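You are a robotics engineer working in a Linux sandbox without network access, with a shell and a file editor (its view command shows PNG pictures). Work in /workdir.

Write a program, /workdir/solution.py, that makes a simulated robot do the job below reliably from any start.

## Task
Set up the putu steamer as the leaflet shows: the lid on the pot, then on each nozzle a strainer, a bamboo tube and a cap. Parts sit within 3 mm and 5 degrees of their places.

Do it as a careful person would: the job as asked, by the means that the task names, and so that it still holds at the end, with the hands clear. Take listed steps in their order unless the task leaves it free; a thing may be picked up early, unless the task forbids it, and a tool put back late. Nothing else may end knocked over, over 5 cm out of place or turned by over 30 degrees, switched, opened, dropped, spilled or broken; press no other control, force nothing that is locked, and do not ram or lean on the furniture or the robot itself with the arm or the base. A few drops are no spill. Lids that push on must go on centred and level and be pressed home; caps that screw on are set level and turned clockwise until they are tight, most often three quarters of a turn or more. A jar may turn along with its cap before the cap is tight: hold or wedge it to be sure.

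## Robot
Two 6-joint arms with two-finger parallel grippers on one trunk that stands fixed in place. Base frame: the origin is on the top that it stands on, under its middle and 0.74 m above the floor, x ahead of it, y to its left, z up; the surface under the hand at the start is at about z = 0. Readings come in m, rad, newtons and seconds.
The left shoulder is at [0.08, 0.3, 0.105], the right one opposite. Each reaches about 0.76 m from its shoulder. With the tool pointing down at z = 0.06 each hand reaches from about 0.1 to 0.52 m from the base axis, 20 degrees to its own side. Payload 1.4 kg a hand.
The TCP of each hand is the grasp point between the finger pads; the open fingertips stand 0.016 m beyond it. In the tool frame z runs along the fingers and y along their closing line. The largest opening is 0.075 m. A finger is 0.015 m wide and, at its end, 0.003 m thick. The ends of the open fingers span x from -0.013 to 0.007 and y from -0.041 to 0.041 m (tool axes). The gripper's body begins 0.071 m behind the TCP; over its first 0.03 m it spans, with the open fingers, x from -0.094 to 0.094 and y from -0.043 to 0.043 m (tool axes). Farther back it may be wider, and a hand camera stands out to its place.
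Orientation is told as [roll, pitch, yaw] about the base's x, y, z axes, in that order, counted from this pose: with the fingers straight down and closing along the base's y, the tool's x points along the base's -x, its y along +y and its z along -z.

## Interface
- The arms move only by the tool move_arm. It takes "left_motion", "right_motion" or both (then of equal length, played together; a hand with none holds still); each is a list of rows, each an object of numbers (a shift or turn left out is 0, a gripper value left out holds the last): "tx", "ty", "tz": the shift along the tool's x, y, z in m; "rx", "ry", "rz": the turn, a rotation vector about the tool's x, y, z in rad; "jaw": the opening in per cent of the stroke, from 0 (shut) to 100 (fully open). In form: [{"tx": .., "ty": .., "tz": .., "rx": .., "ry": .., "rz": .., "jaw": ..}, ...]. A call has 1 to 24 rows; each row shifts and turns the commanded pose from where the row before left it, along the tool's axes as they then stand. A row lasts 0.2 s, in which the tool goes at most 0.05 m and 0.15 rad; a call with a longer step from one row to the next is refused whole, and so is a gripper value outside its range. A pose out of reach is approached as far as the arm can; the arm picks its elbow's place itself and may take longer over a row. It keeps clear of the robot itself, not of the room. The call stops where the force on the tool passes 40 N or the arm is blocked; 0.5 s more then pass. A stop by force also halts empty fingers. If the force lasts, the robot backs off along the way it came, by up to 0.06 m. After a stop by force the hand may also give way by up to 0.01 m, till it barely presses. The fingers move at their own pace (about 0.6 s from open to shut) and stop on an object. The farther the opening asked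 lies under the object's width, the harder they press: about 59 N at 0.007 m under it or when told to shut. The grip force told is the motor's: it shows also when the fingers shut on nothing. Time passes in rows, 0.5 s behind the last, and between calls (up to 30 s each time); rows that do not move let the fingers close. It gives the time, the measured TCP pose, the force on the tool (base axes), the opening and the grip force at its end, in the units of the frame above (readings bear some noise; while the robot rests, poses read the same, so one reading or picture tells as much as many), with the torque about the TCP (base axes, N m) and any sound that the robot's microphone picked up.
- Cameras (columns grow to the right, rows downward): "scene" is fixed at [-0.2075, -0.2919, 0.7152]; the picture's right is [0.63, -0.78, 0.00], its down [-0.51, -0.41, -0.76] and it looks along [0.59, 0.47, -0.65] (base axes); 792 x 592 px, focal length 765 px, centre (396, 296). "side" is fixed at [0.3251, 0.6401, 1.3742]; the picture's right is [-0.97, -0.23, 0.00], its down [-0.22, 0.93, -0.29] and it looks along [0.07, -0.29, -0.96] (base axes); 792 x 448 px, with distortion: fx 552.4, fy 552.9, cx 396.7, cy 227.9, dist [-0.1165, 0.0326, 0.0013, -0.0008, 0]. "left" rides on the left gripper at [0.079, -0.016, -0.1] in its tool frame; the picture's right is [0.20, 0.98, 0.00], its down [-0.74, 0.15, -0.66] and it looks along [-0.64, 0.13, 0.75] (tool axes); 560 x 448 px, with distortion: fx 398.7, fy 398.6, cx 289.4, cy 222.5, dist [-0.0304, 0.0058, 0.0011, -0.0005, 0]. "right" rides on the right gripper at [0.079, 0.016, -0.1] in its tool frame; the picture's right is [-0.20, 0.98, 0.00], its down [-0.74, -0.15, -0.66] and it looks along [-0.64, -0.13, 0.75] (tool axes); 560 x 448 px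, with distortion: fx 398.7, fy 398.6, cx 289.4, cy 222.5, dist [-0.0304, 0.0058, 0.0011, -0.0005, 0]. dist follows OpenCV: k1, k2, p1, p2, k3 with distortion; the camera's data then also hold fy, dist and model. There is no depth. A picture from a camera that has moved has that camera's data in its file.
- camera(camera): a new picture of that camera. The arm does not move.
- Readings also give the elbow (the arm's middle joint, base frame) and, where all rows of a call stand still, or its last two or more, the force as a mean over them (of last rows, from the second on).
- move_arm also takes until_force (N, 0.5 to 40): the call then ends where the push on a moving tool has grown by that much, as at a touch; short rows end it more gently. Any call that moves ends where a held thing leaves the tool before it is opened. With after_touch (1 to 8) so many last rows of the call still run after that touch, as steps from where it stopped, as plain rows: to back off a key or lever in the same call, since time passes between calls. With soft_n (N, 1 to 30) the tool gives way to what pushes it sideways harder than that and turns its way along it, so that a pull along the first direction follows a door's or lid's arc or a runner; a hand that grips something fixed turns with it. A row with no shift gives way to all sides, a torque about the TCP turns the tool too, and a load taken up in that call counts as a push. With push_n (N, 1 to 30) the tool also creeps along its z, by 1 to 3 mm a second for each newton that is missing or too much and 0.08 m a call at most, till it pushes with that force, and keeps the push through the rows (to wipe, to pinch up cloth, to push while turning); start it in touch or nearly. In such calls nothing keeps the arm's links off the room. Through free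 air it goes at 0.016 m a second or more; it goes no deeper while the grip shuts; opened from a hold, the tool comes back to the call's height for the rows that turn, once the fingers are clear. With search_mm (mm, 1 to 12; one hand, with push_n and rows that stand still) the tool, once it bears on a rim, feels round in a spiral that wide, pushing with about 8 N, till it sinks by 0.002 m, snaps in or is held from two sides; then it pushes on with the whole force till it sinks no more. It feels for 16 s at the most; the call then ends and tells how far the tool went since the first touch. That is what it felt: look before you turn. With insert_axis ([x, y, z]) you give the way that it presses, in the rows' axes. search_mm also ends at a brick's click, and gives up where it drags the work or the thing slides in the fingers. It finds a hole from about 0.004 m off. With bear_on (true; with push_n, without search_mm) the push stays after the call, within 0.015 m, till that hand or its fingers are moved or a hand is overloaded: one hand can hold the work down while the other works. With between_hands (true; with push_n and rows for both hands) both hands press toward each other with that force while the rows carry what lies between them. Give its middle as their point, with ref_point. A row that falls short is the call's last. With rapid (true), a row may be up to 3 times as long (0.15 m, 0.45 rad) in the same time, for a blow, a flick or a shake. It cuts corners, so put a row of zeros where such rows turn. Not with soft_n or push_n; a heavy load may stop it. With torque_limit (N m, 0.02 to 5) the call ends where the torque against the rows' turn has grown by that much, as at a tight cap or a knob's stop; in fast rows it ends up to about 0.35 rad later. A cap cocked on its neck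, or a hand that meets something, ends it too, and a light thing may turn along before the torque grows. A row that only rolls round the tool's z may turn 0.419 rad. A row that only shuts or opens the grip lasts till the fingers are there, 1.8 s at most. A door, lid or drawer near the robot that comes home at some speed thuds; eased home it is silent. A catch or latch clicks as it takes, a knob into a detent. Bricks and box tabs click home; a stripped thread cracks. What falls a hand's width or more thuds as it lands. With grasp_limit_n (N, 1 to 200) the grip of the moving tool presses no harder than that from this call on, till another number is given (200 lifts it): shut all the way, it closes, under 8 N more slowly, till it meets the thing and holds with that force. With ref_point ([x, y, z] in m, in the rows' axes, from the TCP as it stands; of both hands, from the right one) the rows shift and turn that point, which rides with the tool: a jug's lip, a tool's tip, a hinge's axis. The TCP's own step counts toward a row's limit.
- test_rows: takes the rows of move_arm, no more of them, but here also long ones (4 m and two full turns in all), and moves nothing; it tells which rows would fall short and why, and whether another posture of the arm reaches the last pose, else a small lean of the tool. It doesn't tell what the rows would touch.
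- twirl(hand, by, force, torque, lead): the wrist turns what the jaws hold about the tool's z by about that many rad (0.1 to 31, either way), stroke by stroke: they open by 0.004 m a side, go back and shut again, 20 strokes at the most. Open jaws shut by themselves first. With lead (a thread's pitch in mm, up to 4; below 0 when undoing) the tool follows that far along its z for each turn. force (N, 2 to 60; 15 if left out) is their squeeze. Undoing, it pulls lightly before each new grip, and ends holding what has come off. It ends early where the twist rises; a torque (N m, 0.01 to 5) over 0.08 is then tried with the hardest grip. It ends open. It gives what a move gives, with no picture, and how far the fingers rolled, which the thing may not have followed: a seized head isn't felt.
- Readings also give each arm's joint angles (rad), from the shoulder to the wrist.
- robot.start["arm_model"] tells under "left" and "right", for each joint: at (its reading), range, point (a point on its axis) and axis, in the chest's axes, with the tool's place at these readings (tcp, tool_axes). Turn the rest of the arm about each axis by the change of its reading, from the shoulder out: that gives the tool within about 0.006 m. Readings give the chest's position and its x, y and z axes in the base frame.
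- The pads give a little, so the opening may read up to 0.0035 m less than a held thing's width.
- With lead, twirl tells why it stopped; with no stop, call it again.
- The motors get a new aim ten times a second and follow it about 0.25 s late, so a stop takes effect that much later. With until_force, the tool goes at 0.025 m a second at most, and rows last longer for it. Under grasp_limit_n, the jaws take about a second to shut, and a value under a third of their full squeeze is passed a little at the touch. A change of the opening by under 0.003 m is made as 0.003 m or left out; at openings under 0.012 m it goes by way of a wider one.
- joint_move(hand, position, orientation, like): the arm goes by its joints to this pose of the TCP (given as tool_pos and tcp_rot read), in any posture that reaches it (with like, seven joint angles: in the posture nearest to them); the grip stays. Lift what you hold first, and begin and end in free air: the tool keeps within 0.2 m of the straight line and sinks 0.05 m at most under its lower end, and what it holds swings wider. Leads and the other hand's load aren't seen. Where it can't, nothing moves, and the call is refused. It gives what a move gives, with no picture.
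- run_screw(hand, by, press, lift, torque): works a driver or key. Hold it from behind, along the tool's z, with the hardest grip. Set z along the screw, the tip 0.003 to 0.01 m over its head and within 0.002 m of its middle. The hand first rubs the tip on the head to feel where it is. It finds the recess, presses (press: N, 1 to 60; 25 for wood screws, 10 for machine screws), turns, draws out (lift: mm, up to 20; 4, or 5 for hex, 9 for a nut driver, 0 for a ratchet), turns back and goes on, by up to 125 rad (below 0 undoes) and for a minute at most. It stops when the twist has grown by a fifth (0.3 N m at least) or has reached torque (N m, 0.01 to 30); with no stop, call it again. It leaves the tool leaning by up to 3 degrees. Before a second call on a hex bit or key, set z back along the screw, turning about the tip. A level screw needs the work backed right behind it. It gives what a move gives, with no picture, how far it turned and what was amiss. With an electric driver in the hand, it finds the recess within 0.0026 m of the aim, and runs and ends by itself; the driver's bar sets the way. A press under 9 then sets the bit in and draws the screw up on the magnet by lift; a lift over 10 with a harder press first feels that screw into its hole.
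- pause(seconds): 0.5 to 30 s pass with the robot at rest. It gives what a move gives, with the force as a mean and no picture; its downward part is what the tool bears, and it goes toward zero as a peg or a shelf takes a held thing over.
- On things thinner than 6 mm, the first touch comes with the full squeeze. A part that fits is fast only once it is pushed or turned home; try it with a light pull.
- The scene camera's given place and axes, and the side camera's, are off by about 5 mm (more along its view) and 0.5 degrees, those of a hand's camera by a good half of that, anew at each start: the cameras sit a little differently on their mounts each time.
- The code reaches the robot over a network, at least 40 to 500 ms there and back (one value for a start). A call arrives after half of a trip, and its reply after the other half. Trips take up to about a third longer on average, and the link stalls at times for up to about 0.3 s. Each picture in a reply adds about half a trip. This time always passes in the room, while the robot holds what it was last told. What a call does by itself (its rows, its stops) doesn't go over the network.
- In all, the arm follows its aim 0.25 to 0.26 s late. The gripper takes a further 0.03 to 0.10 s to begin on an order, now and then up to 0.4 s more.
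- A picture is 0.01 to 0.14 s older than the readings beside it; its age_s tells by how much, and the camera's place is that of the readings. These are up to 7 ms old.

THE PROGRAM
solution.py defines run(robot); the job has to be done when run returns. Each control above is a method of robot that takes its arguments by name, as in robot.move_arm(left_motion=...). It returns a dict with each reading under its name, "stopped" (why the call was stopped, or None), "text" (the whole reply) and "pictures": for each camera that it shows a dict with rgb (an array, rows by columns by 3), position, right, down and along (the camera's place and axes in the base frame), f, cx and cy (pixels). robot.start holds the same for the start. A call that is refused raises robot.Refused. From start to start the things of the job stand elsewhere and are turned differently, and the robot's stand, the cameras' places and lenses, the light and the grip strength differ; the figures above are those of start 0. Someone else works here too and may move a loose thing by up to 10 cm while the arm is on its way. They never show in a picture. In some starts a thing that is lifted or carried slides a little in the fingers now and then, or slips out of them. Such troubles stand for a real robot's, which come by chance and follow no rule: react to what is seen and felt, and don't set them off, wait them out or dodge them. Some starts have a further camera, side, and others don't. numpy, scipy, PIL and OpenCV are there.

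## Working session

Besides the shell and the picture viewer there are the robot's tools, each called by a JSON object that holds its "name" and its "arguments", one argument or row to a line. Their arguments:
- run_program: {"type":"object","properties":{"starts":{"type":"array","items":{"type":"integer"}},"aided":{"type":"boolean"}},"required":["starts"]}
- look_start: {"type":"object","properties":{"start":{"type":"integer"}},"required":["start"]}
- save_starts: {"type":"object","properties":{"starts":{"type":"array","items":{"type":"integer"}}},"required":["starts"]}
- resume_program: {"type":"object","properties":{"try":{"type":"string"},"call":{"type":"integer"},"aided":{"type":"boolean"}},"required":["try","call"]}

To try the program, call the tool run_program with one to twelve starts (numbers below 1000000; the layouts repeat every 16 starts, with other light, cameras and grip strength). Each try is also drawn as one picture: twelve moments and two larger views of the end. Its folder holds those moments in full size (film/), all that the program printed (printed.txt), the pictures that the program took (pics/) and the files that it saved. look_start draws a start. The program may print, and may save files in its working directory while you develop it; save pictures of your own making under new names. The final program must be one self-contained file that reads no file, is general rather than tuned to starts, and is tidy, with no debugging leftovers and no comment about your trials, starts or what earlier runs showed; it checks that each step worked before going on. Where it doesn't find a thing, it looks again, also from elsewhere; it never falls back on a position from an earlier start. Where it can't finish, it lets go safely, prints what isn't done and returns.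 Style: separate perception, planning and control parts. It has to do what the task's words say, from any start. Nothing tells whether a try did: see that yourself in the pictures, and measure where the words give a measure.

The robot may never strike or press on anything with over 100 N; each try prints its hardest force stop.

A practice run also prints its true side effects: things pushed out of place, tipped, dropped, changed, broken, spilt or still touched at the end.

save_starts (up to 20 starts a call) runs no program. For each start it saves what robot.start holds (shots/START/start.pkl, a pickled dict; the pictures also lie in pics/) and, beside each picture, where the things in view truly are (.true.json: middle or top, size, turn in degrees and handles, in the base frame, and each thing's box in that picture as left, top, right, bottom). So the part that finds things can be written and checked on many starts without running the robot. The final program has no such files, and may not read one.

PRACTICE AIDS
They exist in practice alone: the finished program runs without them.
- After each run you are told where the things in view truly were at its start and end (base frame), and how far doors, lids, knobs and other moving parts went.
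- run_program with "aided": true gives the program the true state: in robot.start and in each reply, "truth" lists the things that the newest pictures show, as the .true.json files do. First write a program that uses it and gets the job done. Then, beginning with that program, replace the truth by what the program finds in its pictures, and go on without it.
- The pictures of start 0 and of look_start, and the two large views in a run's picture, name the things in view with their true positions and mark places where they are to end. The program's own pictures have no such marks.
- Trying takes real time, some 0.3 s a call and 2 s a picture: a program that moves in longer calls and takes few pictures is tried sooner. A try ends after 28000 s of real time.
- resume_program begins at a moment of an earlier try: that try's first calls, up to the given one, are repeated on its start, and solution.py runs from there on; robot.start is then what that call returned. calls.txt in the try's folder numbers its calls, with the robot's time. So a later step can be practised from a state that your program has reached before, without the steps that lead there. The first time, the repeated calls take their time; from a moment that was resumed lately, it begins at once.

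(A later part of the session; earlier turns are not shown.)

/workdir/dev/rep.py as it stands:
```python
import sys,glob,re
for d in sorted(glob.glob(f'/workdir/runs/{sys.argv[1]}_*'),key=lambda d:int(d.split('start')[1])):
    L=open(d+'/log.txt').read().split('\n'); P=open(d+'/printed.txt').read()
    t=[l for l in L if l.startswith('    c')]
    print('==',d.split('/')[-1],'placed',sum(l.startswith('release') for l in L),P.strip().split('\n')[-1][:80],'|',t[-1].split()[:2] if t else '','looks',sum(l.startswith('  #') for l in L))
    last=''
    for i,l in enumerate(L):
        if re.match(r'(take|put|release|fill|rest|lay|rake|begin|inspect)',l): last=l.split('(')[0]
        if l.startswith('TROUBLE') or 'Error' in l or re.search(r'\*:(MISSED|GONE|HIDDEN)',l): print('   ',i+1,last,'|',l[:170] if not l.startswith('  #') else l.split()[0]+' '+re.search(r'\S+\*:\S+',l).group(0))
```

```bash
cd /workdir/dev; python rep.py 021 | grep -v "no lid"; head -60 ../runs/021_start27/log.txt | cut -c1-330; echo; head -28 ../runs/020_start27/log.txt | grep "#" | cut -c1-330
```

```text
== 021_start24 placed 9 The steamer is set up. | ['c273', '493s'] looks 115
    180 put tube[0.528 0.143 0.019] seat0  | TROUBLE the held thing left the tool (test)
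== 021_start27 placed 0 Not in place: the lid, 3 of 3 strainers, 3 of 3 tubes, 3 of 3 caps. | ['c251', '686s'] looks 147
== 021_start31 placed 10 The steamer is set up. | ['c326', '586s'] looks 130
    197 put tube[0.357 0.175 0.019] seat1  | TROUBLE the held thing left the tool (test)
== 021_start105 placed 10 The steamer is set up. | ['c354', '652s'] looks 141
    211 put tube[0.572 0.173 0.022] seat1  | TROUBLE the held thing left the tool (test)
begin (cpu 0)
  #1 scene c0 2.6s NEW:pot[0.34 0.13 0.00][2 -1 -1] NEW:tub[0.26 -0.04 0.00][11 -3 0] NEW:tub[0.30 0.28 0.00][16 -11 0] NEW:cap[0.09 0.12 0.00][7 2 0] NEW:str[0.14 0.20 0.00][6 -3 -0]
  #2 side c0 2.0s pot:0.83[2 -1 -1] tub:0.64[11 -3 0] tub:0.75[16 -11 0] NEW:tub[0.42 -0.03 0.00][1 1 0] NEW:cap[0.13 -0.10 0.00][-2 2 0] NEW:cap[0.30 -0.15 0.00][-1 1 0] NEW:str[0.30 0.40 0.00][0 3 -0] NEW:str[0.47 0.41 0.00][-1 3 -0]
  #3 left c0 0.9s
  #4 right c0 0.4s
    c1 8s l m8 at[324.0 297.1 146.1] t-4 err[0.9 -0.4 -0.6] F[1 0 1] gap74.9 
  #5 left c2 1.3s pot:HIDDEN0.36 tub:0.57x36[-57 -6 -0] str:MISSED0.80s19x134 str:MISSED0.80s19x131
    c3 11s l j0 at[291.8 293.6 126.8] t-19 err F[-0 0 -0] gap74.9 
    c4 13s l m10 at[205.6 296.2 198.7] t13 err[0.7 -0.1 -0.1] F[-0 0 -1] gap74.9 
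  #6 left c5 1.5s pot:HIDDEN0.42 tub:HIDDEN0.12 str:MISSED0.53 str:MISSED0.53 str:HIDDEN0.28
    c6 17s r m8 at[232.3 -298.0 158.0] t-3 err[0.6 0.2 -0.2] F[0 -0 1] gap74.9 
  #7 right c7 0.5s cap:0.71[7 -1 0]
    c8 19s r j0 at[239.6 -299.6 162.6] t0 err F[-0 0 -1] gap74.9 
    c9 22s r m10 at[231.1 -301.5 233.6] t30 err[-0.9 0.2 -1.6] F[1 -1 -1] gap74.9 
  #8 right c10 0.4s
  #9 scene c11 2.1s pot:0.85[2 -1 -1] tub:0.88[11 -3 0] tub:0.89x24[-45 -3 -0] cap:0.86[7 2 0] str:1.00[6 -3 -0]
  #10 side c12 1.6s tub:0.71[11 -3 0] tub:0.70[1 1 0] cap:0.72[-2 2 0] cap:0.62[4 0 0] str:0.86[0 3 -0] str:0.86[-1 3 -0] NEW:lid[0.60 0.25 0.00][12 0 -1]
    c13 31s l m13 at[220.0 86.8 224.7] t20 err[-0.8 3.2 -2.4] F[-0 1 -1] gap74.9 
  #11 left c14 2.4s lid:HIDDEN0.56 pot:MISSED0.09 pot:MISSED0.09 tub:MISSED0.27 tub:MISSED0.26 tub:MISSED0.37 tub:MISSED0.40 cap:MISSED0.71 cap:MISSED0.59
    c15 37s l m10 at[92.0 140.1 153.9] t-3 err[2.5 -1.0 0.5] F[1 0 0] gap74.9 
  #12 left c16 1.5s pot:HIDDEN0.25 tub:MISSED0.31 tub:MISSED0.31 tub:HIDDEN0.23 cap:MISSED0.69 cap:MISSED0.64 cap:MISSED0.03 cap:MISSED0.37 str:MISSED0.93s17x63 str:MISSED0.93s17x60
    c17 45s l m22 at[471.0 290.7 153.4] t12 err[-0.5 -1.3 0.3] F[-2 -1 -0] gap74.9 
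  #13 left c18 1.2s lid:GONE0.32 str:MISSED0.00 str:MISSED0.00 DEL:lid[0.60 0.25 0.00]
    c19 51s l m13 at[363.6 86.0 145.8] t11 err[1.2 1.8 -1.6] F[1 -1 1] gap74.9 
    c20 54s l m13 at[153.4 -5.4 131.9] t10 err[1.9 1.7 -1.3] F[-0 -0 0] gap74.9 
  #14 left c21 2.7s pot:HIDDEN0.32 tub:MISSED0.27 tub:MISSED0.00 cap:MISSED0.32 cap:MISSED0.32 cap:MISSED0.45 cap:MISSED0.39
  #15 scene c22 2.5s cap:0.83[7 2 0] str:1.00[6 -3 -0] str:0.61[0 3 -0]
  #16 side c23 2.5s pot:0.78[2 -1 -1] tub:0.73[11 -3 0] tub:0.74[1 1 0] cap:0.59[3 1 0] str:0.85[0 3 -0] str:0.85[-1 3 -0] NEW:lid[0.60 0.26 0.00][8 4 -1]
    c24 67s l m17 at[270.2 260.6 144.1] t4 err[2.8 0.7 -0.0] F[1 1 1] gap74.9 
  #17 left c25 2.4s lid:HIDDEN0.59 pot:HIDDEN0.21 tub:HIDDEN0.38 str:MISSED0.92s19x129 str:MISSED0.94s19x127 str:MISSED0.26 str:MISSED0.25
    c26 73s l m7 at[220.5 225.0 168.4] t21 err[1.1 0.4 0.3] F[1 0 0] gap74.9 
  #18 left c27 1.7s lid:HIDDEN0.27 pot:HIDDEN0.25 tub:MISSED0.23 tub:MISSED0.53x93 str:0.64x31[74 4 -1]
    c28 79s l m12 at[425.2 286.0 163.3] t23 err[-0.7 -0.6 -0.4] F[-1 0 -0] gap74.9 
  #19 left c29 1.2s lid:MISSED0.29 lid:MISSED0.16
    c30 86s l m17 at[280.4 36.4 179.2] t14 err[1.4 1.0 -0.8] F[-0 0 -1] gap74.9 
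  #20 left c31 3.5s pot:HIDDEN0.19 tub:HIDDEN0.22 tub:MISSED0.40 tub:MISSED0.38 cap:MISSED0.36 cap:MISSED0.36
fill lid (cpu 43)
  #21 scene c32 1.7s pot:0.86[2 -1 -1] tub:0.86[11 -3 0] cap:0.82[7 2 0] str:1.00[6 -3 -0] NEW:str[0.26 0.40 0.00][-44 7 -0]
  #22 side c33 2.0s lid:0.73[8 4 -1] pot:0.85[2 -1 -1] tub:0.69[-12 1 -0] cap:0.79[-2 2 0] str:0.90[-44 7 -0] NEW:str[0.46 0.42 0.00][-13 7 -0] DEL:str[0.47 0.41 0.00]
TROUBLE no lid is found
recover (cpu 47)
    c34 96s l m10 at[282.2 38.7 232.1] t14 err[0.8 0.9 0.1] F[-1 0 -2] gap74.9 
  #23 left c35 1.7s pot:HIDDEN0.15 tub:MISSED0.39 tub:MISSED0.39 cap:MISSED0.26 cap:MISSED0.25
  #24 scene c36 2.0s pot:0.86[2 -1 -1] tub:0.86[11 -3 0] cap:0.82[7 2 0] str:0.95[6 -3 -0] str:1.00[-44 7 -0]
  #25 side c37 1.6s lid:0.72[8 4 -1] pot:0.83[2 -1 -1] tub:0.72[-10 2 -0] tub:0.74[1 1 0] str:0.94[-44 7 -0] NEW:str[0.46 0.42 0.00][-9 7 -0] DEL:str[0.46 0.42 0.00]
    c38 108s l m19 at[285.0 77.2 185.5] t17 err[0.4 0.2 1.0] F[1 0 0] gap74.9 
  #26 left c39 3.1s pot:HIDDEN0.18 tub:MISSED0.46 tub:MISSED0.47 tub:MISSED0.56 tub:MISSED0.77 cap:MISSED0.71x74 cap:MISSED0.46 cap:MISSED0.21 cap:MISSED0.21
    c40 116s l m16 at[259.0 151.8 182.1] t7 err[0.8 -0.6 0.6] F[-0 0 0] gap74.9 
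    c41 120s l m16 at[237.9 196.2 174.6] t2 err[-0.2 -0.8 1.2] F[1 -0 1] gap74.9 
  #27 left c42 2.5s lid:GONE0.51 pot:HIDDEN0.43 tub:MISSED0.42 tub:MISSED0.40 str:0.94x16[-47 17 -1] DEL:lid[0.60 0.26 0.00]
    c43 128s l m16 at[311.8 351.4 146.4] t9 err[-0.3 -1.2 1.8] F[0 -0 0] gap74.9 
  #28 left c44 1.1s tub:0.58x18[-25 8 -0] str:MISSED0.42 str:MISSED0.44
  #29 scene c45 1.9s pot:0.83[2 -1 -1] tub:0.86[11 -3 0] tub:0.88[-32 1 -0] cap:0.84[7 2 0] str:0.92[6 -3 -0] NEW:lid[0.56 0.24 0.00][-28 -8 -1]
  #30 side c46 1.5s lid:0.69[-28 -8 -1] pot:0.81[2 -1 -1] tub:0.66[11 -3 0] tub:0.59x24[-29 1 -0] tub:0.72[1 1 0] cap:0.77[-2 2 0] cap:0.69[-26 8 0] str:0.86[-32 11 -1] NEW:str[0.44 0.42 0.00][-33 15 -0] DEL:str[0.46 0.42 0.00]
    c47 138s l m18 at[390.5 294.5 158.4] t14 err[-1.5 0.2 -1.8] F[-0 1 1] gap74.9 
  #31 left c48 1.2s lid:HIDDEN0.18 str:0.48x30[-69 -32 -1]
    c49 144s l m15 at[246.7 133.6 153.1] t9 err[2.0 0.7 0.7] F[1 -0 1] gap74.9 
    c50 148s l m15 at[75.8 134.0 132.9] t2 err[0.4 -0.7 0.2] F[0 -1 1] gap74.9 
  #32 left c51 0.9s cap:MISSED0.82x77 cap:MISSED0.82x76 cap:MISSED0.77x82 cap:MISSED0.55x66 cap:GONE0.14 str:HIDDEN0.46 NEW:cap[0.10 0.15 0.00][10 38 0] DEL:cap[0.28 -0.14 0.00]
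    c52 154s l m15 at[101.9 144.9 140.9] t2 err[0.2 -0.8 0.0] F[-0 -1 1] gap74.9 

  #1 scene c0 2.2s NEW:pot[0.34 0.13 0.00][2 -1 -1] NEW:tub[0.26 -0.04 0.00][11 -3 0] NEW:tub[0.30 0.28 0.00][16 -11 0] NEW:cap[0.09 0.12 0.00][7 2 0] NEW:str[0.14 0.20 0.00][6 -3 -0]
  #2 side c0 1.4s pot:0.83[2 -1 -1] tub:0.64[11 -3 0] tub:0.75[16 -11 0] NEW:tub[0.42 -0.03 0.00][1 1 0] NEW:cap[0.13 -0.10 0.00][-2 2 0] NEW:cap[0.30 -0.15 0.00][-1 1 0] NEW:str[0.30 0.40 0.00][0 3 -0] NEW:str[0.47 0.41 0.00][-1 3 -0]
  #3 left c0 0.6s
  #4 right c0 0.2s
  #5 left c2 1.9s pot:HIDDEN0.34 tub:MISSED0.61x43 tub:MISSED0.54 str:0.80s19[4 4 -0] str:1.00[4 4 -0] NEW:lid[0.59 0.26 -0.00][4 4 -1] NEW:tub[0.28 0.29 -0.00][3 3 -0] DEL:tub[0.30 0.28 0.00]
  #6 left c5 0.4s lid:0.68[5 6 -1] pot:0.89[5 3 -1] str:1.00[2 4 -1]
  #7 right c7 0.3s cap:0.72[6 -1 0]
  #8 right c10 0.2s
  #9 scene c11 0.3s lid:0.81[4 3 -1] pot:0.83x18[4 2 -0] tub:0.82[11 -3 0] tub:0.83[3 1 -0] cap:0.86[7 2 0] str:0.93[6 -3 -0]
  #10 side c12 0.4s lid:0.74[4 1 -1] tub:0.73[11 -3 0] tub:0.71[1 1 0] cap:0.72[-2 2 0] cap:0.62[5 1 0] str:0.86[3 0 -0] str:0.77[3 0 -1]
  #11 left c14 0.5s tub:0.84[5 -1 0] cap:0.81[5 -2 -0]
  #12 left c16 0.3s pot:0.99[4 -0 -0] tub:0.84[4 -1 0] tub:0.81[5 -1 -0] cap:0.71[5 -1 0]
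  #13 left c18 0.4s tub:0.93[4 -0 -0] cap:0.80[3 -0 -0] cap:HIDDEN0.96 str:0.89s19[3 -0 -0]
  #14 scene c19 1.5s lid:0.71[4 0 -0] tub:0.91[4 -0 0] tub:0.86[3 -0 -0] cap:0.81[4 -1 -0] str:0.93[3 -1 -0]
  #15 side c20 0.9s lid:0.74[4 -0 -0] pot:0.81[4 -1 -0] tub:0.62[4 -1 0] tub:0.72x19[6 -2 -0] tub:0.71[3 -1 0] cap:0.61[4 -1 0] str:0.76[3 -2 -0] str:0.86[3 -1 -0] str:0.85[3 -1 -1]
```

```bash
cd /workdir/dev; wc -l src/*.py; cat build.sh; cat src/f_world.py
```

```text
   127 src/a_head.py
   202 src/b_parts.py
   135 src/c_arm.py
   244 src/d_track.py
   277 src/f_world.py
   345 src/g_view.py
   104 src/g_wsight.py
   400 src/h_plan.py
   141 src/i_hand.py
   497 src/j_job.py
  2472 total
#!/bin/bash
cd /workdir/dev
cat src/*.py > ../solution.py
[ "$1" = final ] || cat hook.py >> ../solution.py
for a in "$@"; do
[ "$a" = noside ] && sed -i "s/^_NOSIDE=False/_NOSIDE=True/" ../solution.py
[[ "$a" == drop=* ]] && sed -i "s/^_DROP={}/_DROP=dict(${a#drop=})/" ../solution.py
[[ "$a" == shove=* ]] && sed -i "s/^_SHOVE=0/_SHOVE=${a#shove=}/" ../solution.py
done
python -c "import ast;ast.parse(open('../solution.py').read())"


# ======================================================================================================
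# Perception: what is known of the arms, the cameras and the things
# ======================================================================================================

def spreads(tilt, yaw, flat, height):
    """The spread of a step [turn, shift], from degrees and mm."""
    return np.array([tilt * DEG, tilt * DEG, yaw * DEG, flat * MM, flat * MM, height * MM])


class Belief:
    """A Kalman filter over small corrections, which are handed out in blocks."""

    def __init__(self):
        self.mean, self.covariance = np.zeros(0), np.zeros((0, 0))

    def add(self, spread):
        block = slice(len(self.mean), len(self.mean) + len(spread))
        self.mean, self.covariance = np.pad(self.mean, (0, len(spread))), np.pad(self.covariance, (0, len(spread)))
        self.fade(block, 0, spread)
        return block

    def fade(self, block, keep, spread):
        """Keeps a share of a block's values and adds new doubt to them."""
        keep = np.broadcast_to(keep, len(spread))
        self.mean[block] *= keep
        self.covariance[block] *= keep[:, None]
        self.covariance[:, block] *= keep
        self.covariance[block, block] += np.diag(np.square(spread))

    def linear(self, function, state):
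        values = function(state + 1e-6 * np.eye(len(state) + 1, len(state), -1))
        return values[0], (values[1:] - values[0]).T / 1e-6

    def predict(self, frame_of):
        """A pose that depends on the state, and the covariance of a step from it."""
        frame = frame_of(self.mean)
        slope = self.linear(lambda states: step_between(frame, frame_of(states)), self.mean)[1]
        return frame, slope @ self.covariance @ slope.T + 1e-12 * np.eye(6)

    def observe(self, miss_of, information, gate=np.inf):
        """Takes in that a function of the state is zero, unless that is too unlikely. Tells whether it did."""
        sizes, directions = np.linalg.eigh(information)
        root = np.sqrt(np.maximum(sizes, 0))[:, None] * directions.T
        state = self.mean
        for _ in range(2):
            miss, slope = (root @ value for value in self.linear(miss_of, state))
            miss = miss + slope @ (self.mean - state)
            weight = np.linalg.inv(slope @ self.covariance @ slope.T + np.eye(len(miss)))
            gain = self.covariance @ slope.T @ weight
            state = self.mean - gain @ miss
        self.surprise = miss @ weight @ miss
        if self.surprise > gate:
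            return False
        self.mean = state
        self.covariance = self.covariance - gain @ slope @ self.covariance
        self.covariance = (self.covariance + self.covariance.T) / 2
        return True


class Arm:
    """One arm's readings, and how its true posture differs from them: by offsets of the joints, their
    sag under load, their play, the footing of the arm and the seat of its camera."""

    PLAY = DEG * np.array([0.15, 0.07, 0.07, 0.1, 0.12, 0.15])
    SAG = DEG * np.array([0, 0.15, 0.2, 0.4, 0.4, 0.4])

    def __init__(self, side, belief, start):
        self.side, self.belief, self.model = side, belief, ArmModel(side)
        self.offsets = belief.add(np.full(6, 2 * DEG))
        self.sag = belief.add(self.SAG + 1e-6)
        self.play = belief.add(self.PLAY)
        self.footing = belief.add(spreads(0.4, 0.4, 2.5, 2))
        self.seat = belief.add(spreads(0.35, 0.35, 3.2, 3.2))
        self.fingers_seen = False
        self.load = 0.0
        self.opening = start[side + "_finger_gap"]
        self.joints = self.model.solve(read_pose(start, side))
        self.parked = self.joints  # where it waits while the other arm works
        self.mount = inverse(read_pose(start, side)) @ reported_pose(start["pictures"][side])

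    def note(self, reading):
        """Takes in a new reading of the tool's pose."""
        joints = self.model.solve(reading)
        if np.isnan(joints).any():
            return
        moved = np.abs(joints - self.joints)
        keep = np.exp(-moved / 0.02 - moved.sum() / 0.3)
        self.belief.fade(self.play, keep, self.PLAY * np.sqrt(1 - keep ** 2))
        self.belief.fade(self.offsets, 1, 0.03 * DEG * np.sqrt(moved))
        self.joints = joints

    def errors(self, joints, state):
        sag = (self.SAG + state[..., self.sag]) * self.model.torques(joints, self.load)
        return state[..., self.offsets] + state[..., self.play] + sag

    def root(self, state):
        foot = self.model.origin * [1, 1, 0]
        return pose(foot) @ nudge(state[..., self.footing]) @ pose(-foot)

    def tool(self, joints=None, state=None):
        """The tool's true pose at these readings of the joints, or at the last ones."""
        joints = self.joints if joints is None else joints
        state = self.belief.mean if state is None else state
        return self.root(state) @ self.model.tool(joints + self.errors(joints, state))

    def frame(self, state=None):
        return self.tool(state=state)

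    def lens(self, state=None):
        """The camera's pose in the tool's frame."""
        return self.mount @ nudge((self.belief.mean if state is None else state)[..., self.seat])

    def solve(self, tool):
        """The readings of the joints at which the tool truly has one or many poses."""
        state = self.belief.mean
        joints = true = self.model.solve(inverse(self.root(state)) @ tool)
        for _ in range(2):
            joints = true - self.errors(joints, state)
        return joints

    def outline(self, joints, opening):
        state = self.belief.mean
        centres, radii = self.model.outline(joints + self.errors(joints, state), opening)
        return carry(self.root(state), centres), radii

    def beads(self, joints):
        return Beads(np.column_stack(self.outline(joints, self.opening)))


def read_pose(reply, side):
    return pose(reply[side + "_tool_pos"], Rotation.from_euler("xyz", reply[side + "_tcp_rot"]).as_matrix() @ TOOL_DOWN)


class Thing:
    """One part: its pose in the room, or in the frame of the arm or the thing that carries it."""

    def __init__(self, part, belief, frame, spread, block=None, carrier=None):
        self.part, self.belief = part, belief
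        self.block = block or belief.add(spread)
        self.confirmed = False
        self.misses = 0
        self.seat = None
        self.put(frame, spread, carrier)

    def put(self, frame, spread, carrier=None):
        """Starts afresh from a pose in the room; the spread counts about the part's middle, in level axes."""
        level = pose(carry(frame, self.part.middle))
        self.anchor = inverse(carrier.frame()) @ level if carrier else level
        self.attitude, self.carrier = inverse(level) @ frame, carrier
        self.belief.fade(self.block, 0, spread)

    def local(self, state=None):
        return self.anchor @ nudge((self.belief.mean if state is None else state)[..., self.block]) @ self.attitude

    def frame(self, state=None):
        return self.carrier.frame(state) @ self.local(state) if self.carrier else self.local(state)

    @property
    def position(self):
        """The place under the part's middle on which it rests."""
        frame = self.frame()
        return carry(frame, self.part.middle) - [0, 0, self.part.depth(frame)]

    @property
    def fallen(self):
        return self.part.waist is not None and lean_of(self.frame()) > 35 * DEG

    @property
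    def on_side(self):
        return np.sin(lean_of(self.frame())) > 0.3

    @property
    def spins(self):
        """Whether a turn about the upright makes no difference to it."""
        return self.part.round and not self.fallen

    @property
    def on_pot(self):
        return self.part is LID and self.seat is not None

    @property
    def handle(self):
        return self.part.waist if self.fallen else self.part.handle

    @contextlib.contextmanager
    def imagined(self, frame):
        """Lets a loose thing have another pose for a while."""
        anchor = self.anchor
        self.anchor = frame @ inverse(self.local()) @ anchor
        try:
            yield
        finally:
            self.anchor = anchor

    def loosen(self, tilt, yaw, flat, height):
        """Allows for a move by about so many degrees and mm."""
        self.belief.fade(self.block, 1, spreads(tilt, 0 if self.spins else yaw, flat, height))

    def level(self, height):
        """Takes in that the thing stands upright at a height on what carries it."""
        def miss(states):
            local = self.local(states)
            return local[..., 2, [0, 1, 3]] - [0, 0, height]

        self.belief.observe(miss, np.diag(1 / np.square([0.15 * DEG, 0.15 * DEG, 0.3 * MM])))


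class World:
    """The arms, the fixed cameras, the parts that have been found and the leaflet."""

    def __init__(self, start):
        self.belief = Belief()
        self.arms = {side: Arm(side, self.belief, start) for side in ("left", "right")}
        self.fixed = {name: (reported_pose(data), self.belief.add(spreads(0.7, 0.7, 7, 14)))
                      for name, data in start["pictures"].items() if name not in self.arms}
        self.scratch = self.belief.add(np.zeros(6))
        self.things = []
        self.footprints = [arm.model.origin for arm in self.arms.values()]
        self.leaflet = None

    def camera(self, name, state=None):
        state = self.belief.mean if state is None else state
        if name in self.arms:
            return self.arms[name].tool(state=state) @ self.arms[name].lens(state)
        reported, block = self.fixed[name]
        return reported @ nudge(state[..., block])

    def guess(self, part, frame, spread, carrier=None):
        """A thing that is only supposed, till the next guess."""
        return Thing(part, self.belief, frame, spread, self.scratch, carrier)

    def bears(self, thing):
        """Whether anything sits on or over a thing."""
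        return any(other.seat and thing in other.seat.near for other in self.things)

    def jolt(self, size):
        """Allows for a push on the steamer by about so many mm."""
        for lid in self.of(LID):
            if lid.on_pot:
                lid.carrier.loosen(0, 0, size, 0)
                lid.loosen(0, 0.6 * size, 0, 0)

    def held(self, arm):
        return next((thing for thing in self.things if thing.carrier is arm), None)

    def of(self, part):
        return [thing for thing in self.things if thing.part is part]

    def loose(self, part):
        return [thing for thing in self.of(part) if not thing.carrier]

    def forget(self, thing):
        """Drops a thing, and all that it carries."""
        self.things = [other for other in self.things if other is not thing]
        for other in [other for other in self.things if other.carrier is thing]:
            self.forget(other)

    @contextlib.contextmanager
    def built_up(self, thing):
        """Lets there be nothing for a while but the finished steamer and one loose thing."""
        things, lid = self.things, self.of(LID)[0]
        towers = [self.guess(part, lid.frame() @ pose(MM * np.array([x, y, height])), np.zeros(6))
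                  for x, y in NOZZLES for part, height in ((TUBE, 11), (CAP, 83))]
        for tower in towers:
            tower.confirmed = True
        self.things = [*self.of(POT), lid, *towers, thing]
        try:
            yield
        finally:
            self.things = things

    def bodies(self, without=()):
        """The things and the leaflet, as pairs of a shape and its pose."""
        pairs = [(thing.part, thing.frame()) for thing in self.things if thing not in without]
        return pairs + ([] if self.leaflet is None or LEAFLET in without else [(LEAFLET, self.leaflet)])
```

```bash
cd /workdir/dev; cat src/g_view.py
```

```text
# ======================================================================================================
# Perception: finding and following the things in a picture
# ======================================================================================================

COLOURS = {  # log(red / green) and log(blue / green), counted from those of the table top
    "table": ((0.02, 0), (-0.15, -0.05)),
    "grey": ((0.31, 0.03), (0.37, -0.12), (0.47, -0.02)),
    "bamboo": ((0.36, -0.55), (0.37, -0.75), (0.4, -1.0), (0.3, -1.3)),
    "brass": ((0.54, -0.68), (0.58, -0.95), (0.6, -1.25)),
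    "wood": ((0.66, -0.22), (0.75, -0.36), (0.87, -0.62))}
LIKENESS = {"bamboo": {"brass": 0.5}, "brass": {"bamboo": 0.5}}
GROUND = np.stack(np.meshgrid(np.arange(-0.1, 0.95, 4 * MM), np.arange(-0.6, 0.85, 4 * MM), [0.0]), -1).reshape(-1, 3)
GROUND = GROUND[np.hypot(GROUND[:, 0] - 0.06, np.abs(GROUND[:, 1]) - 0.3) < 0.85]
SEARCH_GRID = GROUND[(np.rint(GROUND[:, :2] / (4 * MM)) % 8 == 0).all(axis=1) & (GROUND[:, 0] > 0.05)] + [0, 0, 0.01]
WORK_AREA = SEARCH_GRID[np.linalg.norm(SEARCH_GRID - [0.35, 0.2, 0], axis=1) < 0.33]

Perch = collections.namedtuple("Perch", "level tilt height")  # a height to rest at; the spreads in degrees and mm
ON_TABLE, ON_LID, ASKEW = Perch(0.0, 0.1, 0.3), Perch(0.082, 7, 5), (Perch(0.01, 9, 15), Perch(0.06, 7, 10))


class Palette:
    """Sorts one camera's pixels by colour, taking the table top as the measure of its colour cast."""

    def __init__(self):
        self.samples = np.tile([-0.34, -0.07], (5, 1))

    def sort(self, picture, bare):
        """The index of each pixel's colour; `bare` are pixels that should show the table top."""
        levels = np.log(picture.smooth + 4)
        hues = levels[..., ::2] - levels[..., 1:2]
        shown = hues[bare[:, 1].astype(int), bare[:, 0].astype(int)]
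        self.samples = np.vstack([self.samples, shown[shown[:, 0] < -0.16]])[-2000:]
        some = self.samples[::len(self.samples) // 300 + 1]
        crowded = some[(cdist(some, self.samples) < 0.06).sum(axis=1).argmax()]
        table = np.median(self.samples[np.linalg.norm(self.samples - crowded, axis=1) < 0.08], axis=0)
        hues = hues - table.astype(np.float32)
        gaps = [np.minimum.reduce([(hues[..., 0] - a) ** 2 + (hues[..., 1] - b) ** 2 for a, b in shades])
                for shades in COLOURS.values()]
        return np.argmin(gaps, axis=0)


def patch_points(part, frames):
    """Points that a camera sees inside and just outside the coloured patch of a part at these poses in its frame."""
    angles = DEG * np.array([0, 35, 65, 82, 90, 98, 115, 145, 180, -145, -115, -98, -90, -82, -65, -35])
    low, high = part.patch
    eye = inverse(frames)[..., :3, 3]
    rise = np.clip(-2 * np.cos(angles), -0.5, 0.5) * np.sign(eye[..., 2:] - (low + high) / 2)
    around = angles + bearing(eye)[..., None]

    def ring(radius, span):
        return carry(frames, np.stack([radius * np.cos(around), radius * np.sin(around),
                                       (low + high) / 2 + span * rise], axis=-1))

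    inside = [ring(0.8 * part.radius, 0.95 * (high - low)), ring(0.4 * part.radius, 0.5 * (high - low))]
    sideways = 1 - np.abs(unit(eye)[..., 2:])
    return np.concatenate(inside, axis=-2), ring(1.05 * part.radius + 5 * MM, high - low + 16 * MM * sideways ** 2)


class View:
    """One picture set in the world, which it updates."""

    def __init__(self, world, name, picture, palette):
        self.world, self.name, self.picture = world, name, picture
        self.arm = world.arms.get(name)
        self.fits = {}
        self.robot = [(Beads(STAND_BEADS), np.eye(4), 8 * MM)]
        for arm in world.arms.values():
            if arm is not self.arm:
                self.robot.append((arm.beads(arm.joints), np.eye(4), 12 * MM))
        ground = carry(inverse(self.camera()), WORK_AREA)
        pixels = picture.project(ground)
        self.classes = palette.sort(picture, pixels[picture.contains(pixels) & ~self.hider()(ground)])

    def camera(self, state=None):
        return self.world.camera(self.name, state)

    def covers(self, without):
        """All that may be in the way of the camera: shapes, their poses and their margins."""
        covers = self.robot + [(shape, frame, 1.5 * MM if isinstance(shape, Part) else 10 * MM)
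                               for shape, frame in self.world.bodies(without)]
        if self.arm:
            shapes = self.arm.model.fingers(self.arm.opening) + [PALM]
            covers += [(shape, self.arm.tool(), 1 * MM) for shape in shapes]
        return covers

    def hider(self, without=(), around=None, reach=0.0):
        """A test for which points in the camera's frame are covered; it is quicker near a given place."""
        camera = self.camera()
        covers = [(shape, inverse(frame) @ camera, margin) for shape, frame, margin in self.covers(without)]
        if around is not None:
            covers = [(shape, lens, margin) for shape, lens, margin in covers
                      if shape.hides(carry(lens, around[None]), lens[:3, 3], margin + reach)[0]]

        def hidden(points):
            near = points.reshape(-1, 3) - 4 * MM * unit(points.reshape(-1, 3))
            found = np.zeros(len(near), bool)
            for shape, lens, margin in covers:
                found |= shape.hides(carry(lens, near), lens[:3, 3], margin)
            return found.reshape(points.shape[:-1])
        return hidden

    def shows(self, colour, points):
        """How like a colour the pixels of some points in the camera's frame are, from 0 to 1."""
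        alike = {colour: 1.0, **LIKENESS.get(colour, {})}
        pixels = np.rint(self.picture.project(points)).astype(int)
        rows, columns = pixels[..., 1].clip(0, self.picture.height - 1), pixels[..., 0].clip(0, self.picture.width - 1)
        return np.array([alike.get(name, 0.0) for name in COLOURS])[self.classes[rows, columns]]

    def share(self, colour, points, hidden=None):
        """For each group of points, the share that is in view and the share of these that shows a colour."""
        seen = self.picture.contains(self.picture.project(points))
        if hidden:
            seen = seen & ~hidden(points)
        return seen.mean(axis=-1), (seen * self.shows(colour, points)).sum(axis=-1) / (seen.sum(axis=-1) + 0.1)

    def brightness(self, points):
        return sample(self.picture.smooth[..., 1], self.picture.project(points).reshape(-1, points.shape[-2], 2))

    # --- following known things ---

    def expect(self, thing):
        """A thing's pose in the camera's frame, its covariance, and how far off it may be at the most."""
        expected, doubt = self.world.belief.predict(lambda states: inverse(self.camera(states)) @ thing.frame(states))
        return expected, doubt, 3 * np.sqrt(np.linalg.eigvalsh(doubt[3:, 3:])[-1])

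    def bears_out(self, part, fit, hidden):
        """Whether edges and colour both speak for a part's fit."""
        self.last = fit
        in_view, coloured = self.share(part.colour, patch_points(part, fit.frame)[0], hidden)
        return (fit.support > part.support and fit.count >= 20 and in_view > 0.25
                and coloured > np.clip(1.6 - 2 * fit.support, 0.15, 0.55))

    def fit_near(self, thing, without):
        """The best fit close to where a thing should be, and the test for what may cover it there."""
        part = thing.part
        expected, doubt, scatter = self.expect(thing)
        hidden = self.hider(without, carry(expected, part.middle), part.size + scatter)
        return Tracker(self.picture, part, hidden).fit(expected, doubt), hidden

    def follow(self, thing):
        """Looks for a thing where it should be. Tells whether it is "seen", "gone", "missed" or "hidden"."""
        part = thing.part
        expected, doubt, scatter = self.expect(thing)
        middle = carry(expected, part.middle)
        twins = [np.linalg.norm(other.position - thing.position) for other in self.world.of(part) if other is not thing]
        if (middle[2] < 0.02 or not self.picture.contains(self.picture.project(middle), -150)
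                or scatter > max(0.7 * min(twins, default=1.0), part.radius)):
            return "hidden"
        hidden = self.hider([thing], middle, part.size + scatter)
        in_view, coloured = self.share(part.colour, patch_points(part, expected)[0], hidden)
        outline_tells = not self.arm and thing.confirmed and not thing.carrier
        if in_view < 0.15 and not outline_tells:
            return "hidden"
        fit = Tracker(self.picture, part, hidden).fit(expected, doubt)
        sure = thing.confirmed or fit.support > part.support + 0.1
        if self.bears_out(part, fit, hidden) and sure and self.take(thing, fit):
            return "seen"
        if thing.on_pot:
            return "missed" if fit.count >= 60 and (fit.support < part.support or in_view > 0.5) else "hidden"
        if (outline_tells and fit.count >= 60 and fit.support < 0.2
                or in_view > 0.5 and coloured < 0.15 and scatter < 1.2 * part.radius):
            return "gone"
        return "missed" if in_view > 0.75 and middle[2] < 0.45 else "hidden"

    def allow_for_slide(self, thing):
        """Where a held thing fits badly, looks for it farther down in the fingers."""
        first = self.fit_near(thing, [thing])[0]
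        if first.support > 0.6:
            return
        spread = spreads(2, 0.01 if thing.spins else 5, 2, 3)
        frames = raised(thing.frame(), -np.arange(0, thing.handle.rise, 6 * MM))
        fits = [self.fit_near(self.world.guess(thing.part, frame, spread, thing.carrier), [thing])[0] for frame in frames]
        best = np.argmax([fit.merit for fit in fits])
        if fits[best].support > max(0.55, first.support + 0.1):
            thing.put(frames[best], spread, thing.carrier)

    def take(self, thing, fit):
        """Lets a fit correct the thing's pose and the camera's, once a hand's camera has seen the thing."""
        def miss(states):
            return step_between(fit.frame, inverse(self.camera(states)) @ thing.frame(states))

        if self.arm or thing.confirmed:
            information = fit.information / (1 + fit.count / 150)
            if not any(self.world.belief.observe(miss, trust * information, gate=40) for trust in (1, 0.15)):
                return False
            if not thing.confirmed:
                self.world.footprints.append(thing.position)
            thing.confirmed = True
        if self.arm and not thing.seat and self.other_side_up(thing, fit):
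            thing.put(thing.frame() @ thing.part.overturn, spreads(0.5, 0.01, 1, 0.5), thing.carrier)
            thing.loosen(6 * thing.on_side, 4 * thing.on_side, 0, 0)
        self.fits[thing] = fit
        return True

    def other_side_up(self, thing, fit):
        """Whether a clear view of one of a thing's faces belies what was taken for its top, the face with the holes."""
        part = thing.part
        if not len(part.spots):
            return False
        top_shows = inverse(fit.frame)[2, 3] > part.middle[2]
        frame = fit.frame if top_shows else fit.frame @ part.overturn
        face, hidden = carry(frame, part.spots), self.hider([thing])
        clear = (part.radius * self.picture.focal[0] / face[0, 2] > 23
                 and self.share(part.colour, face, hidden)[0] > 0.8
                 and unit(inverse(frame)[:3, 3] - part.spots[0])[2] > 0.45)
        return clear and top_shows != bool(Tracker(self.picture, part, hidden).match_spots(frame))

    def measure_seat(self):
        """Finds out from the open fingers how the hand's camera really sits."""
        def tool(states):
            return inverse(self.arm.lens(states))

        fingers = Wire(FINGER_EDGES * [1, self.arm.model.sign, 1])
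        fit = Tracker(self.picture, fingers, lambda points: np.zeros(len(points), bool)).fit(
            *self.world.belief.predict(tool))
        if fit.support > 0.75:
            doubt = inverse(fit.information + 1e-6 * np.eye(6)) + np.diag(np.square(spreads(0.2, 0.2, 0.4, 0.4)))
            self.arm.fingers_seen = self.world.belief.observe(lambda states: step_between(fit.frame, tool(states)),
                                                              inverse(doubt), gate=40)

    # --- finding new things ---

    def candidates(self, part, level, lean, unseen):
        """Poses with a lean, at a height, in which the part covers a patch of its colour and outline in the
        picture; each with a score, the best first."""
        world, camera = self.world, self.camera()
        lens, hidden = inverse(camera), self.hider(unseen)
        yaws = [0.0] if abs(np.sin(lean)) < 0.1 else DEG * np.arange(0, 360, 20)
        attitudes = part.resting([0, 0, 0], turn_about(2, yaws) @ turn_about(1, lean))
        height = carry(attitudes[0], [0, 0, part.patch.mean()])[2]
        feet = GROUND[::1 if part.radius < 0.05 else 3] + [0, 0, level]
        if level and part is not LID:
            feet = feet[np.linalg.norm(feet - world.of(POT)[0].position, axis=1) < np.hypot(LID.radius, level)]
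        tops = carry(lens, feet + [0, 0, height])
        keep = camera[2, 3] - level - height > 0.3 * np.linalg.norm(tops, axis=1)
        keep &= self.picture.contains(self.picture.project(tops)) & (self.shows(part.colour, tops) > 0)
        feet = feet[keep][~hidden(tops[keep])]
        if world.leaflet is not None:
            feet = feet[LEAFLET.distance(carry(inverse(world.leaflet), feet + [0, 0, height])) > 0.5 * part.radius]
        feet = feet[::len(feet) * len(yaws) // 20000 + 1]
        frames = shifted(attitudes, feet[:, None]).reshape(-1, 4, 4)
        inside, outside = patch_points(part, lens @ frames)
        rough = self.share(part.colour, inside)[1] - 0.6 * self.share(part.colour, outside)[1]
        order = [index for index in np.argsort(-rough)[:600] if rough[index] > 0.42]
        frames, inside, outside = frames[order], inside[order], outside[order]
        in_view, coloured = self.share(part.colour, inside, hidden)
        around, spilt = self.share(part.colour, outside, hidden)
        ground = self.share("table", outside, hidden)[1] + (level > 0) * self.share("grey", outside, hidden)[1]
        scores = (coloured - spilt + 0.1 * in_view) * (in_view > 0.6) * (around > 0.5) * (ground > 0.35)
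        middles, found = carry(frames, part.middle), []
        for index in np.argsort(-scores):
            alike = [other for other in found if flat_distance(middles[index], middles[other]) < 1.6 * part.radius]
            if scores[index] > 0.62 and (not alike or len(alike) == 1 and frames[index, :3, 2] @ frames[alike[0], :3, 2] < 0.3):
                found.append(index)
        return [(scores[index], frames[index]) for index in found[:(part.count + 2) * min(len(yaws), 2)]]

    def knob_agrees(self, part, frame, hidden):
        """Tells the lid from the pot: the middle of the disc is in view, and dark on the lid alone."""
        if part not in (LID, POT):
            return True
        middle = carry(frame, np.vstack([circle(radius, 12) for radius in (0.008, 0.016, 0.024)]) + [0, 0, part.patch[1]])
        plate = self.brightness(carry(frame, circle(0.04, 24) + [0, 0, part.patch[1]]))
        dark = self.brightness(middle).min() / (np.median(plate) + 1)
        return self.share("grey", middle, hidden)[0] > 0.9 and (dark < 0.6) == (part is LID)

    def sightings(self, part, perch, lean, unseen):
        """Where the picture shows a part with a lean on a perch: how well it fits, the pose and the fit."""
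        for score, frame in self.candidates(part, perch.level, lean, unseen):
            slack = 3 + 5 * np.linalg.norm(frame[:3, 3] - self.camera()[:3, 3]) + 40 * part.radius
            yaw = 28 if not part.round else 0.01 + 12 * abs(np.sin(lean))
            spread = spreads(perch.tilt + 3 * abs(np.sin(lean)), yaw, slack, perch.height)
            guess = self.world.guess(part, frame, spread)
            scatter = self.expect(guess)[2]
            if any(other not in unseen for other in self.rivals(guess, scatter)):
                continue
            fit, hidden = self.fit_near(guess, unseen)
            if (fit.support > part.support + 0.1 and self.bears_out(part, fit, hidden)
                    and self.knob_agrees(part, fit.frame, hidden)):
                turned = yaw_of(self.camera() @ fit.frame @ inverse(frame))
                frame = part.resting(guess.position, turn_about(2, turned) @ frame[:3, :3])
                spread[2:5] = spreads(0, min(yaw, 5), 50 if self.arm else 2 * slack, 0)[2:5]
                yield fit.merit + 0.5 * score - perch.level, frame, spread, scatter, fit

    def rivals(self, thing, scatter):
        """The known things of a kind that are so close to one as to be the same."""
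        part = thing.part
        return [other for other in self.world.of(part) if np.linalg.norm(
            carry(other.frame(), part.middle) - carry(thing.frame(), part.middle)) < max(part.radius, part.height / 2) + scatter / 2]

    def discover(self, part, perches, leans):
        """Adds the things of a kind that the picture shows and that aren't known yet."""
        world = self.world
        unseen = [thing for thing in world.things if thing not in self.fits and not thing.carrier]
        found = [sighting for perch in perches for lean in leans for sighting in self.sightings(part, perch, lean, unseen)]
        for _, frame, spread, scatter, fit in sorted(found, key=lambda sighting: -sighting[0]):
            rivals = self.rivals(world.guess(part, frame, spread), scatter)
            middle = carry(fit.frame, part.middle)
            if any(other not in unseen for other in rivals) or any(
                    other.part is part and part.hides(carry(inverse(seen.frame), 1.5 * middle[None]), inverse(seen.frame)[:3, 3])[0]
                    for other, seen in self.fits.items()):
                continue
            if not self.arm and any(other.confirmed and not other.misses for other in rivals):
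                for other in rivals:
                    other.misses += 1
                continue
            thing = Thing(part, world.belief, frame, spread)
            if self.take(thing, fit):
                world.things = [other for other in world.things if other not in rivals] + [thing]

    # --- the leaflet ---

    def leaflet_scores(self, frames):
        """How well the leaflet's face at these poses covers print, with the table top before it."""
        corners = MM * LEAFLET_FACE
        shares = np.array(list(itertools.product(np.linspace(0.03, 0.97, 7), (0.04, 0.35, 0.65, 0.95))))
        face = corners[0] + shares @ [corners[1] - corners[0], corners[3] - corners[0]]
        front = np.linspace(corners[0], corners[1], 9) + [0, -0.02, 0]
        frames = inverse(self.camera()) @ frames
        face, front = carry(frames, face), carry(frames, front)
        in_view, bare = self.share("table", face)
        edges = cv2.blur(np.minimum(np.linalg.norm(self.picture.directions, axis=2), 0.3), (9, 9)) / 0.3
        printed = sample(edges, self.picture.project(face)).sum(axis=1) / (in_view * face.shape[1] + 6)
        facing = carry(inverse(frames), np.zeros(3)) @ np.cross(corners[1] - corners[0], corners[3] - corners[0]) > 0
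        return (printed - 2 * bare + 0.5 * self.share("table", front)[1]) * facing * (in_view > 0.3)

    def find_leaflet(self):
        """The leaflet's pose and how well the picture bears it out; it stands facing the work."""
        places = np.array(list(itertools.product(np.arange(0.2, 0.95, 0.025), np.arange(-0.7, 0.8, 0.025), [0])))
        inward = np.arctan2(0.15 - places[:, 1], 0.3 - places[:, 0]) + np.pi / 2
        frames = standing(places, inward + np.arange(-60, 61, 10)[:, None] * DEG).reshape(-1, 4, 4)
        frames = frames[np.argsort(-self.leaflet_scores(frames))[:40]]
        for size in (1.0, 0.5):
            steps = size * np.array(list(itertools.product((-0.02, 0, 0.02), (-0.012, 0, 0.012), (-0.08, 0, 0.08))))
            frames = (frames[:, None] @ standing(steps * [1, 1, 0], steps[:, 2])).reshape(-1, 4, 4)
            frames = frames[np.argsort(-self.leaflet_scores(frames))[:40]]
        best, lens = Fit(np.eye(4)), inverse(self.camera())
        doubt = np.diag(np.square([0.7 * DEG, 0.7 * DEG, 2.5 * DEG, 25 * MM, 12 * MM, 6 * MM]))
        tracker = Tracker(self.picture, LEAFLET_EDGES, self.hider([LEAFLET]))
        for frame in frames[::13]:
            fit = tracker.fit(lens @ frame, doubt)
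            best = fit if fit.merit > best.merit else best
        found = self.camera() @ best.frame
        return standing(found[:3, 3] * [1, 1, 0], yaw_of(found)), best.merit
```

```bash
cd /workdir/dev; cat src/g_wsight.py
```

```text
def rank(thing):
    return PARTS.index(thing.part)


class Sight:
    """Takes pictures and keeps the world up to date with them."""

    def __init__(self, robot, world):
        self.robot, self.world = robot, world
        self.palettes = {name: Palette() for name in robot.start["pictures"]}
        self.leaflet_merit = 0.0
        self.upset = False
        self.promise = np.zeros(len(SEARCH_GRID))
        self.suspect([0.4, 0.1, 0], 0.3)

    def suspect(self, place, reach):
        """Marks the table around a place as worth searching."""
        self.promise += np.exp(-0.5 * (np.linalg.norm(SEARCH_GRID - place, axis=1) / reach) ** 2) / reach ** 2

    def look(self, name, reply=None):
        """Takes in a camera's picture, a new one unless a reply is given. Returns a verdict on each thing."""
        world, arm = self.world, self.world.arms.get(name)
        reply = reply or self.robot.camera(camera=name)
        picture = Picture(reply["pictures"][name])
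        if arm:
            arm.note(picture.reported @ inverse(arm.mount))
        view = View(world, name, picture, self.palettes[name])
        if arm and not arm.fingers_seen and arm.opening > FULL_OPENING - 1 * MM:
            view.measure_seat()
        if not arm and self.leaflet_merit < 0.7:
            frame, merit = view.find_leaflet()
            if merit > max(self.leaflet_merit, 0.5):
                world.leaflet, self.leaflet_merit = frame, merit
        hints = [thing for thing in world.things if self.upset and not thing.confirmed]
        verdicts = {thing: self.update(view, thing) for thing in sorted(world.things, key=rank)
                    if thing not in hints and not (thing.part is POT and world.bears(thing))}
        for part in PARTS:
            if not self.knows_all(part):
                view.discover(part, self.perches(part), [0.0, *part.falls] if self.upset else [0.0])
            verdicts.update({thing: self.update(view, thing) for thing in world.of(part) if thing in hints})
            self.weed(part, view)
        ground = carry(inverse(view.camera()), SEARCH_GRID)
        self.promise *= 1 - (0.7 if arm else 0.2) * view.share("table", ground[:, None], view.hider())[0] * (
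            np.linalg.norm(ground, axis=1) < (0.5 if arm else 2))
        return verdicts

    def look_round(self):
        """Looks through all fixed cameras."""
        for name in self.world.fixed:
            self.look(name)

    def perches(self, part):
        """Where a part may be; once something has fallen, that isn't on the table alone."""
        if self.upset and part is LID:
            return [ON_TABLE, *ASKEW]
        return [ON_TABLE, ON_LID] if self.upset and any(lid.seat for lid in self.world.of(LID)) else [ON_TABLE]

    def update(self, view, thing):
        """Follows a thing; where it doesn't fit, it may have been pushed a little or have slid in the fingers."""
        held = view.arm and thing.carrier is view.arm
        if held:
            view.allow_for_slide(thing)
        verdict = view.follow(thing)
        if thing.on_pot and verdict == "missed":
            self.world.jolt(6)
            verdict = "seen" if view.follow(thing) == "seen" else "missed"
        for scale in (1, 2.5) if held else () if thing.on_pot else (1,):
            if view.arm and (verdict == "missed" or held and verdict == "gone"):
                self.world.belief.fade(view.arm.offsets, 1, np.full(6, 0.1 * DEG))
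                raised_up = thing.carrier or thing.position[2] > 5 * MM
                thing.loosen(*scale * np.array((7, 20, 5, 5) if raised_up else (0, 20, 8, 0)))
                verdict = view.follow(thing)
        if verdict == "seen" and (view.arm or not thing.carrier or thing.on_pot):
            thing.misses = 0
        elif verdict in ("missed", "gone"):
            thing.misses += 1
            if not thing.carrier and (verdict == "gone" or thing.misses > 3):
                self.lose(thing)
        return verdict

    def lose(self, thing):
        self.suspect(thing.position * [1, 1, 0], 0.1)
        self.world.forget(thing)

    def lose_fallen(self, thing):
        """Takes in that a thing has fallen: it may lie any way up, and may have pushed others."""
        self.lose(thing)
        self.upset = True
        for other in self.world.things:
            if not other.carrier and other.part is not POT:
                other.loosen(0, 5, 4, 0)

    def knows_all(self, part):
        sure = [thing for thing in self.world.of(part) if thing.carrier or thing.confirmed and not thing.misses]
        return len(sure) >= part.count

    def weed(self, part, view):
        """Drops the sightings of a kind of part that are ruled out by surer ones."""
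        sure = [thing for thing in self.world.of(part) if thing.carrier or thing.confirmed and thing in view.fits]
        for thing in self.world.loose(part):
            if thing not in sure and (len(sure) >= part.count or not thing.confirmed and self.knows_all(part)):
                self.world.forget(thing)
```

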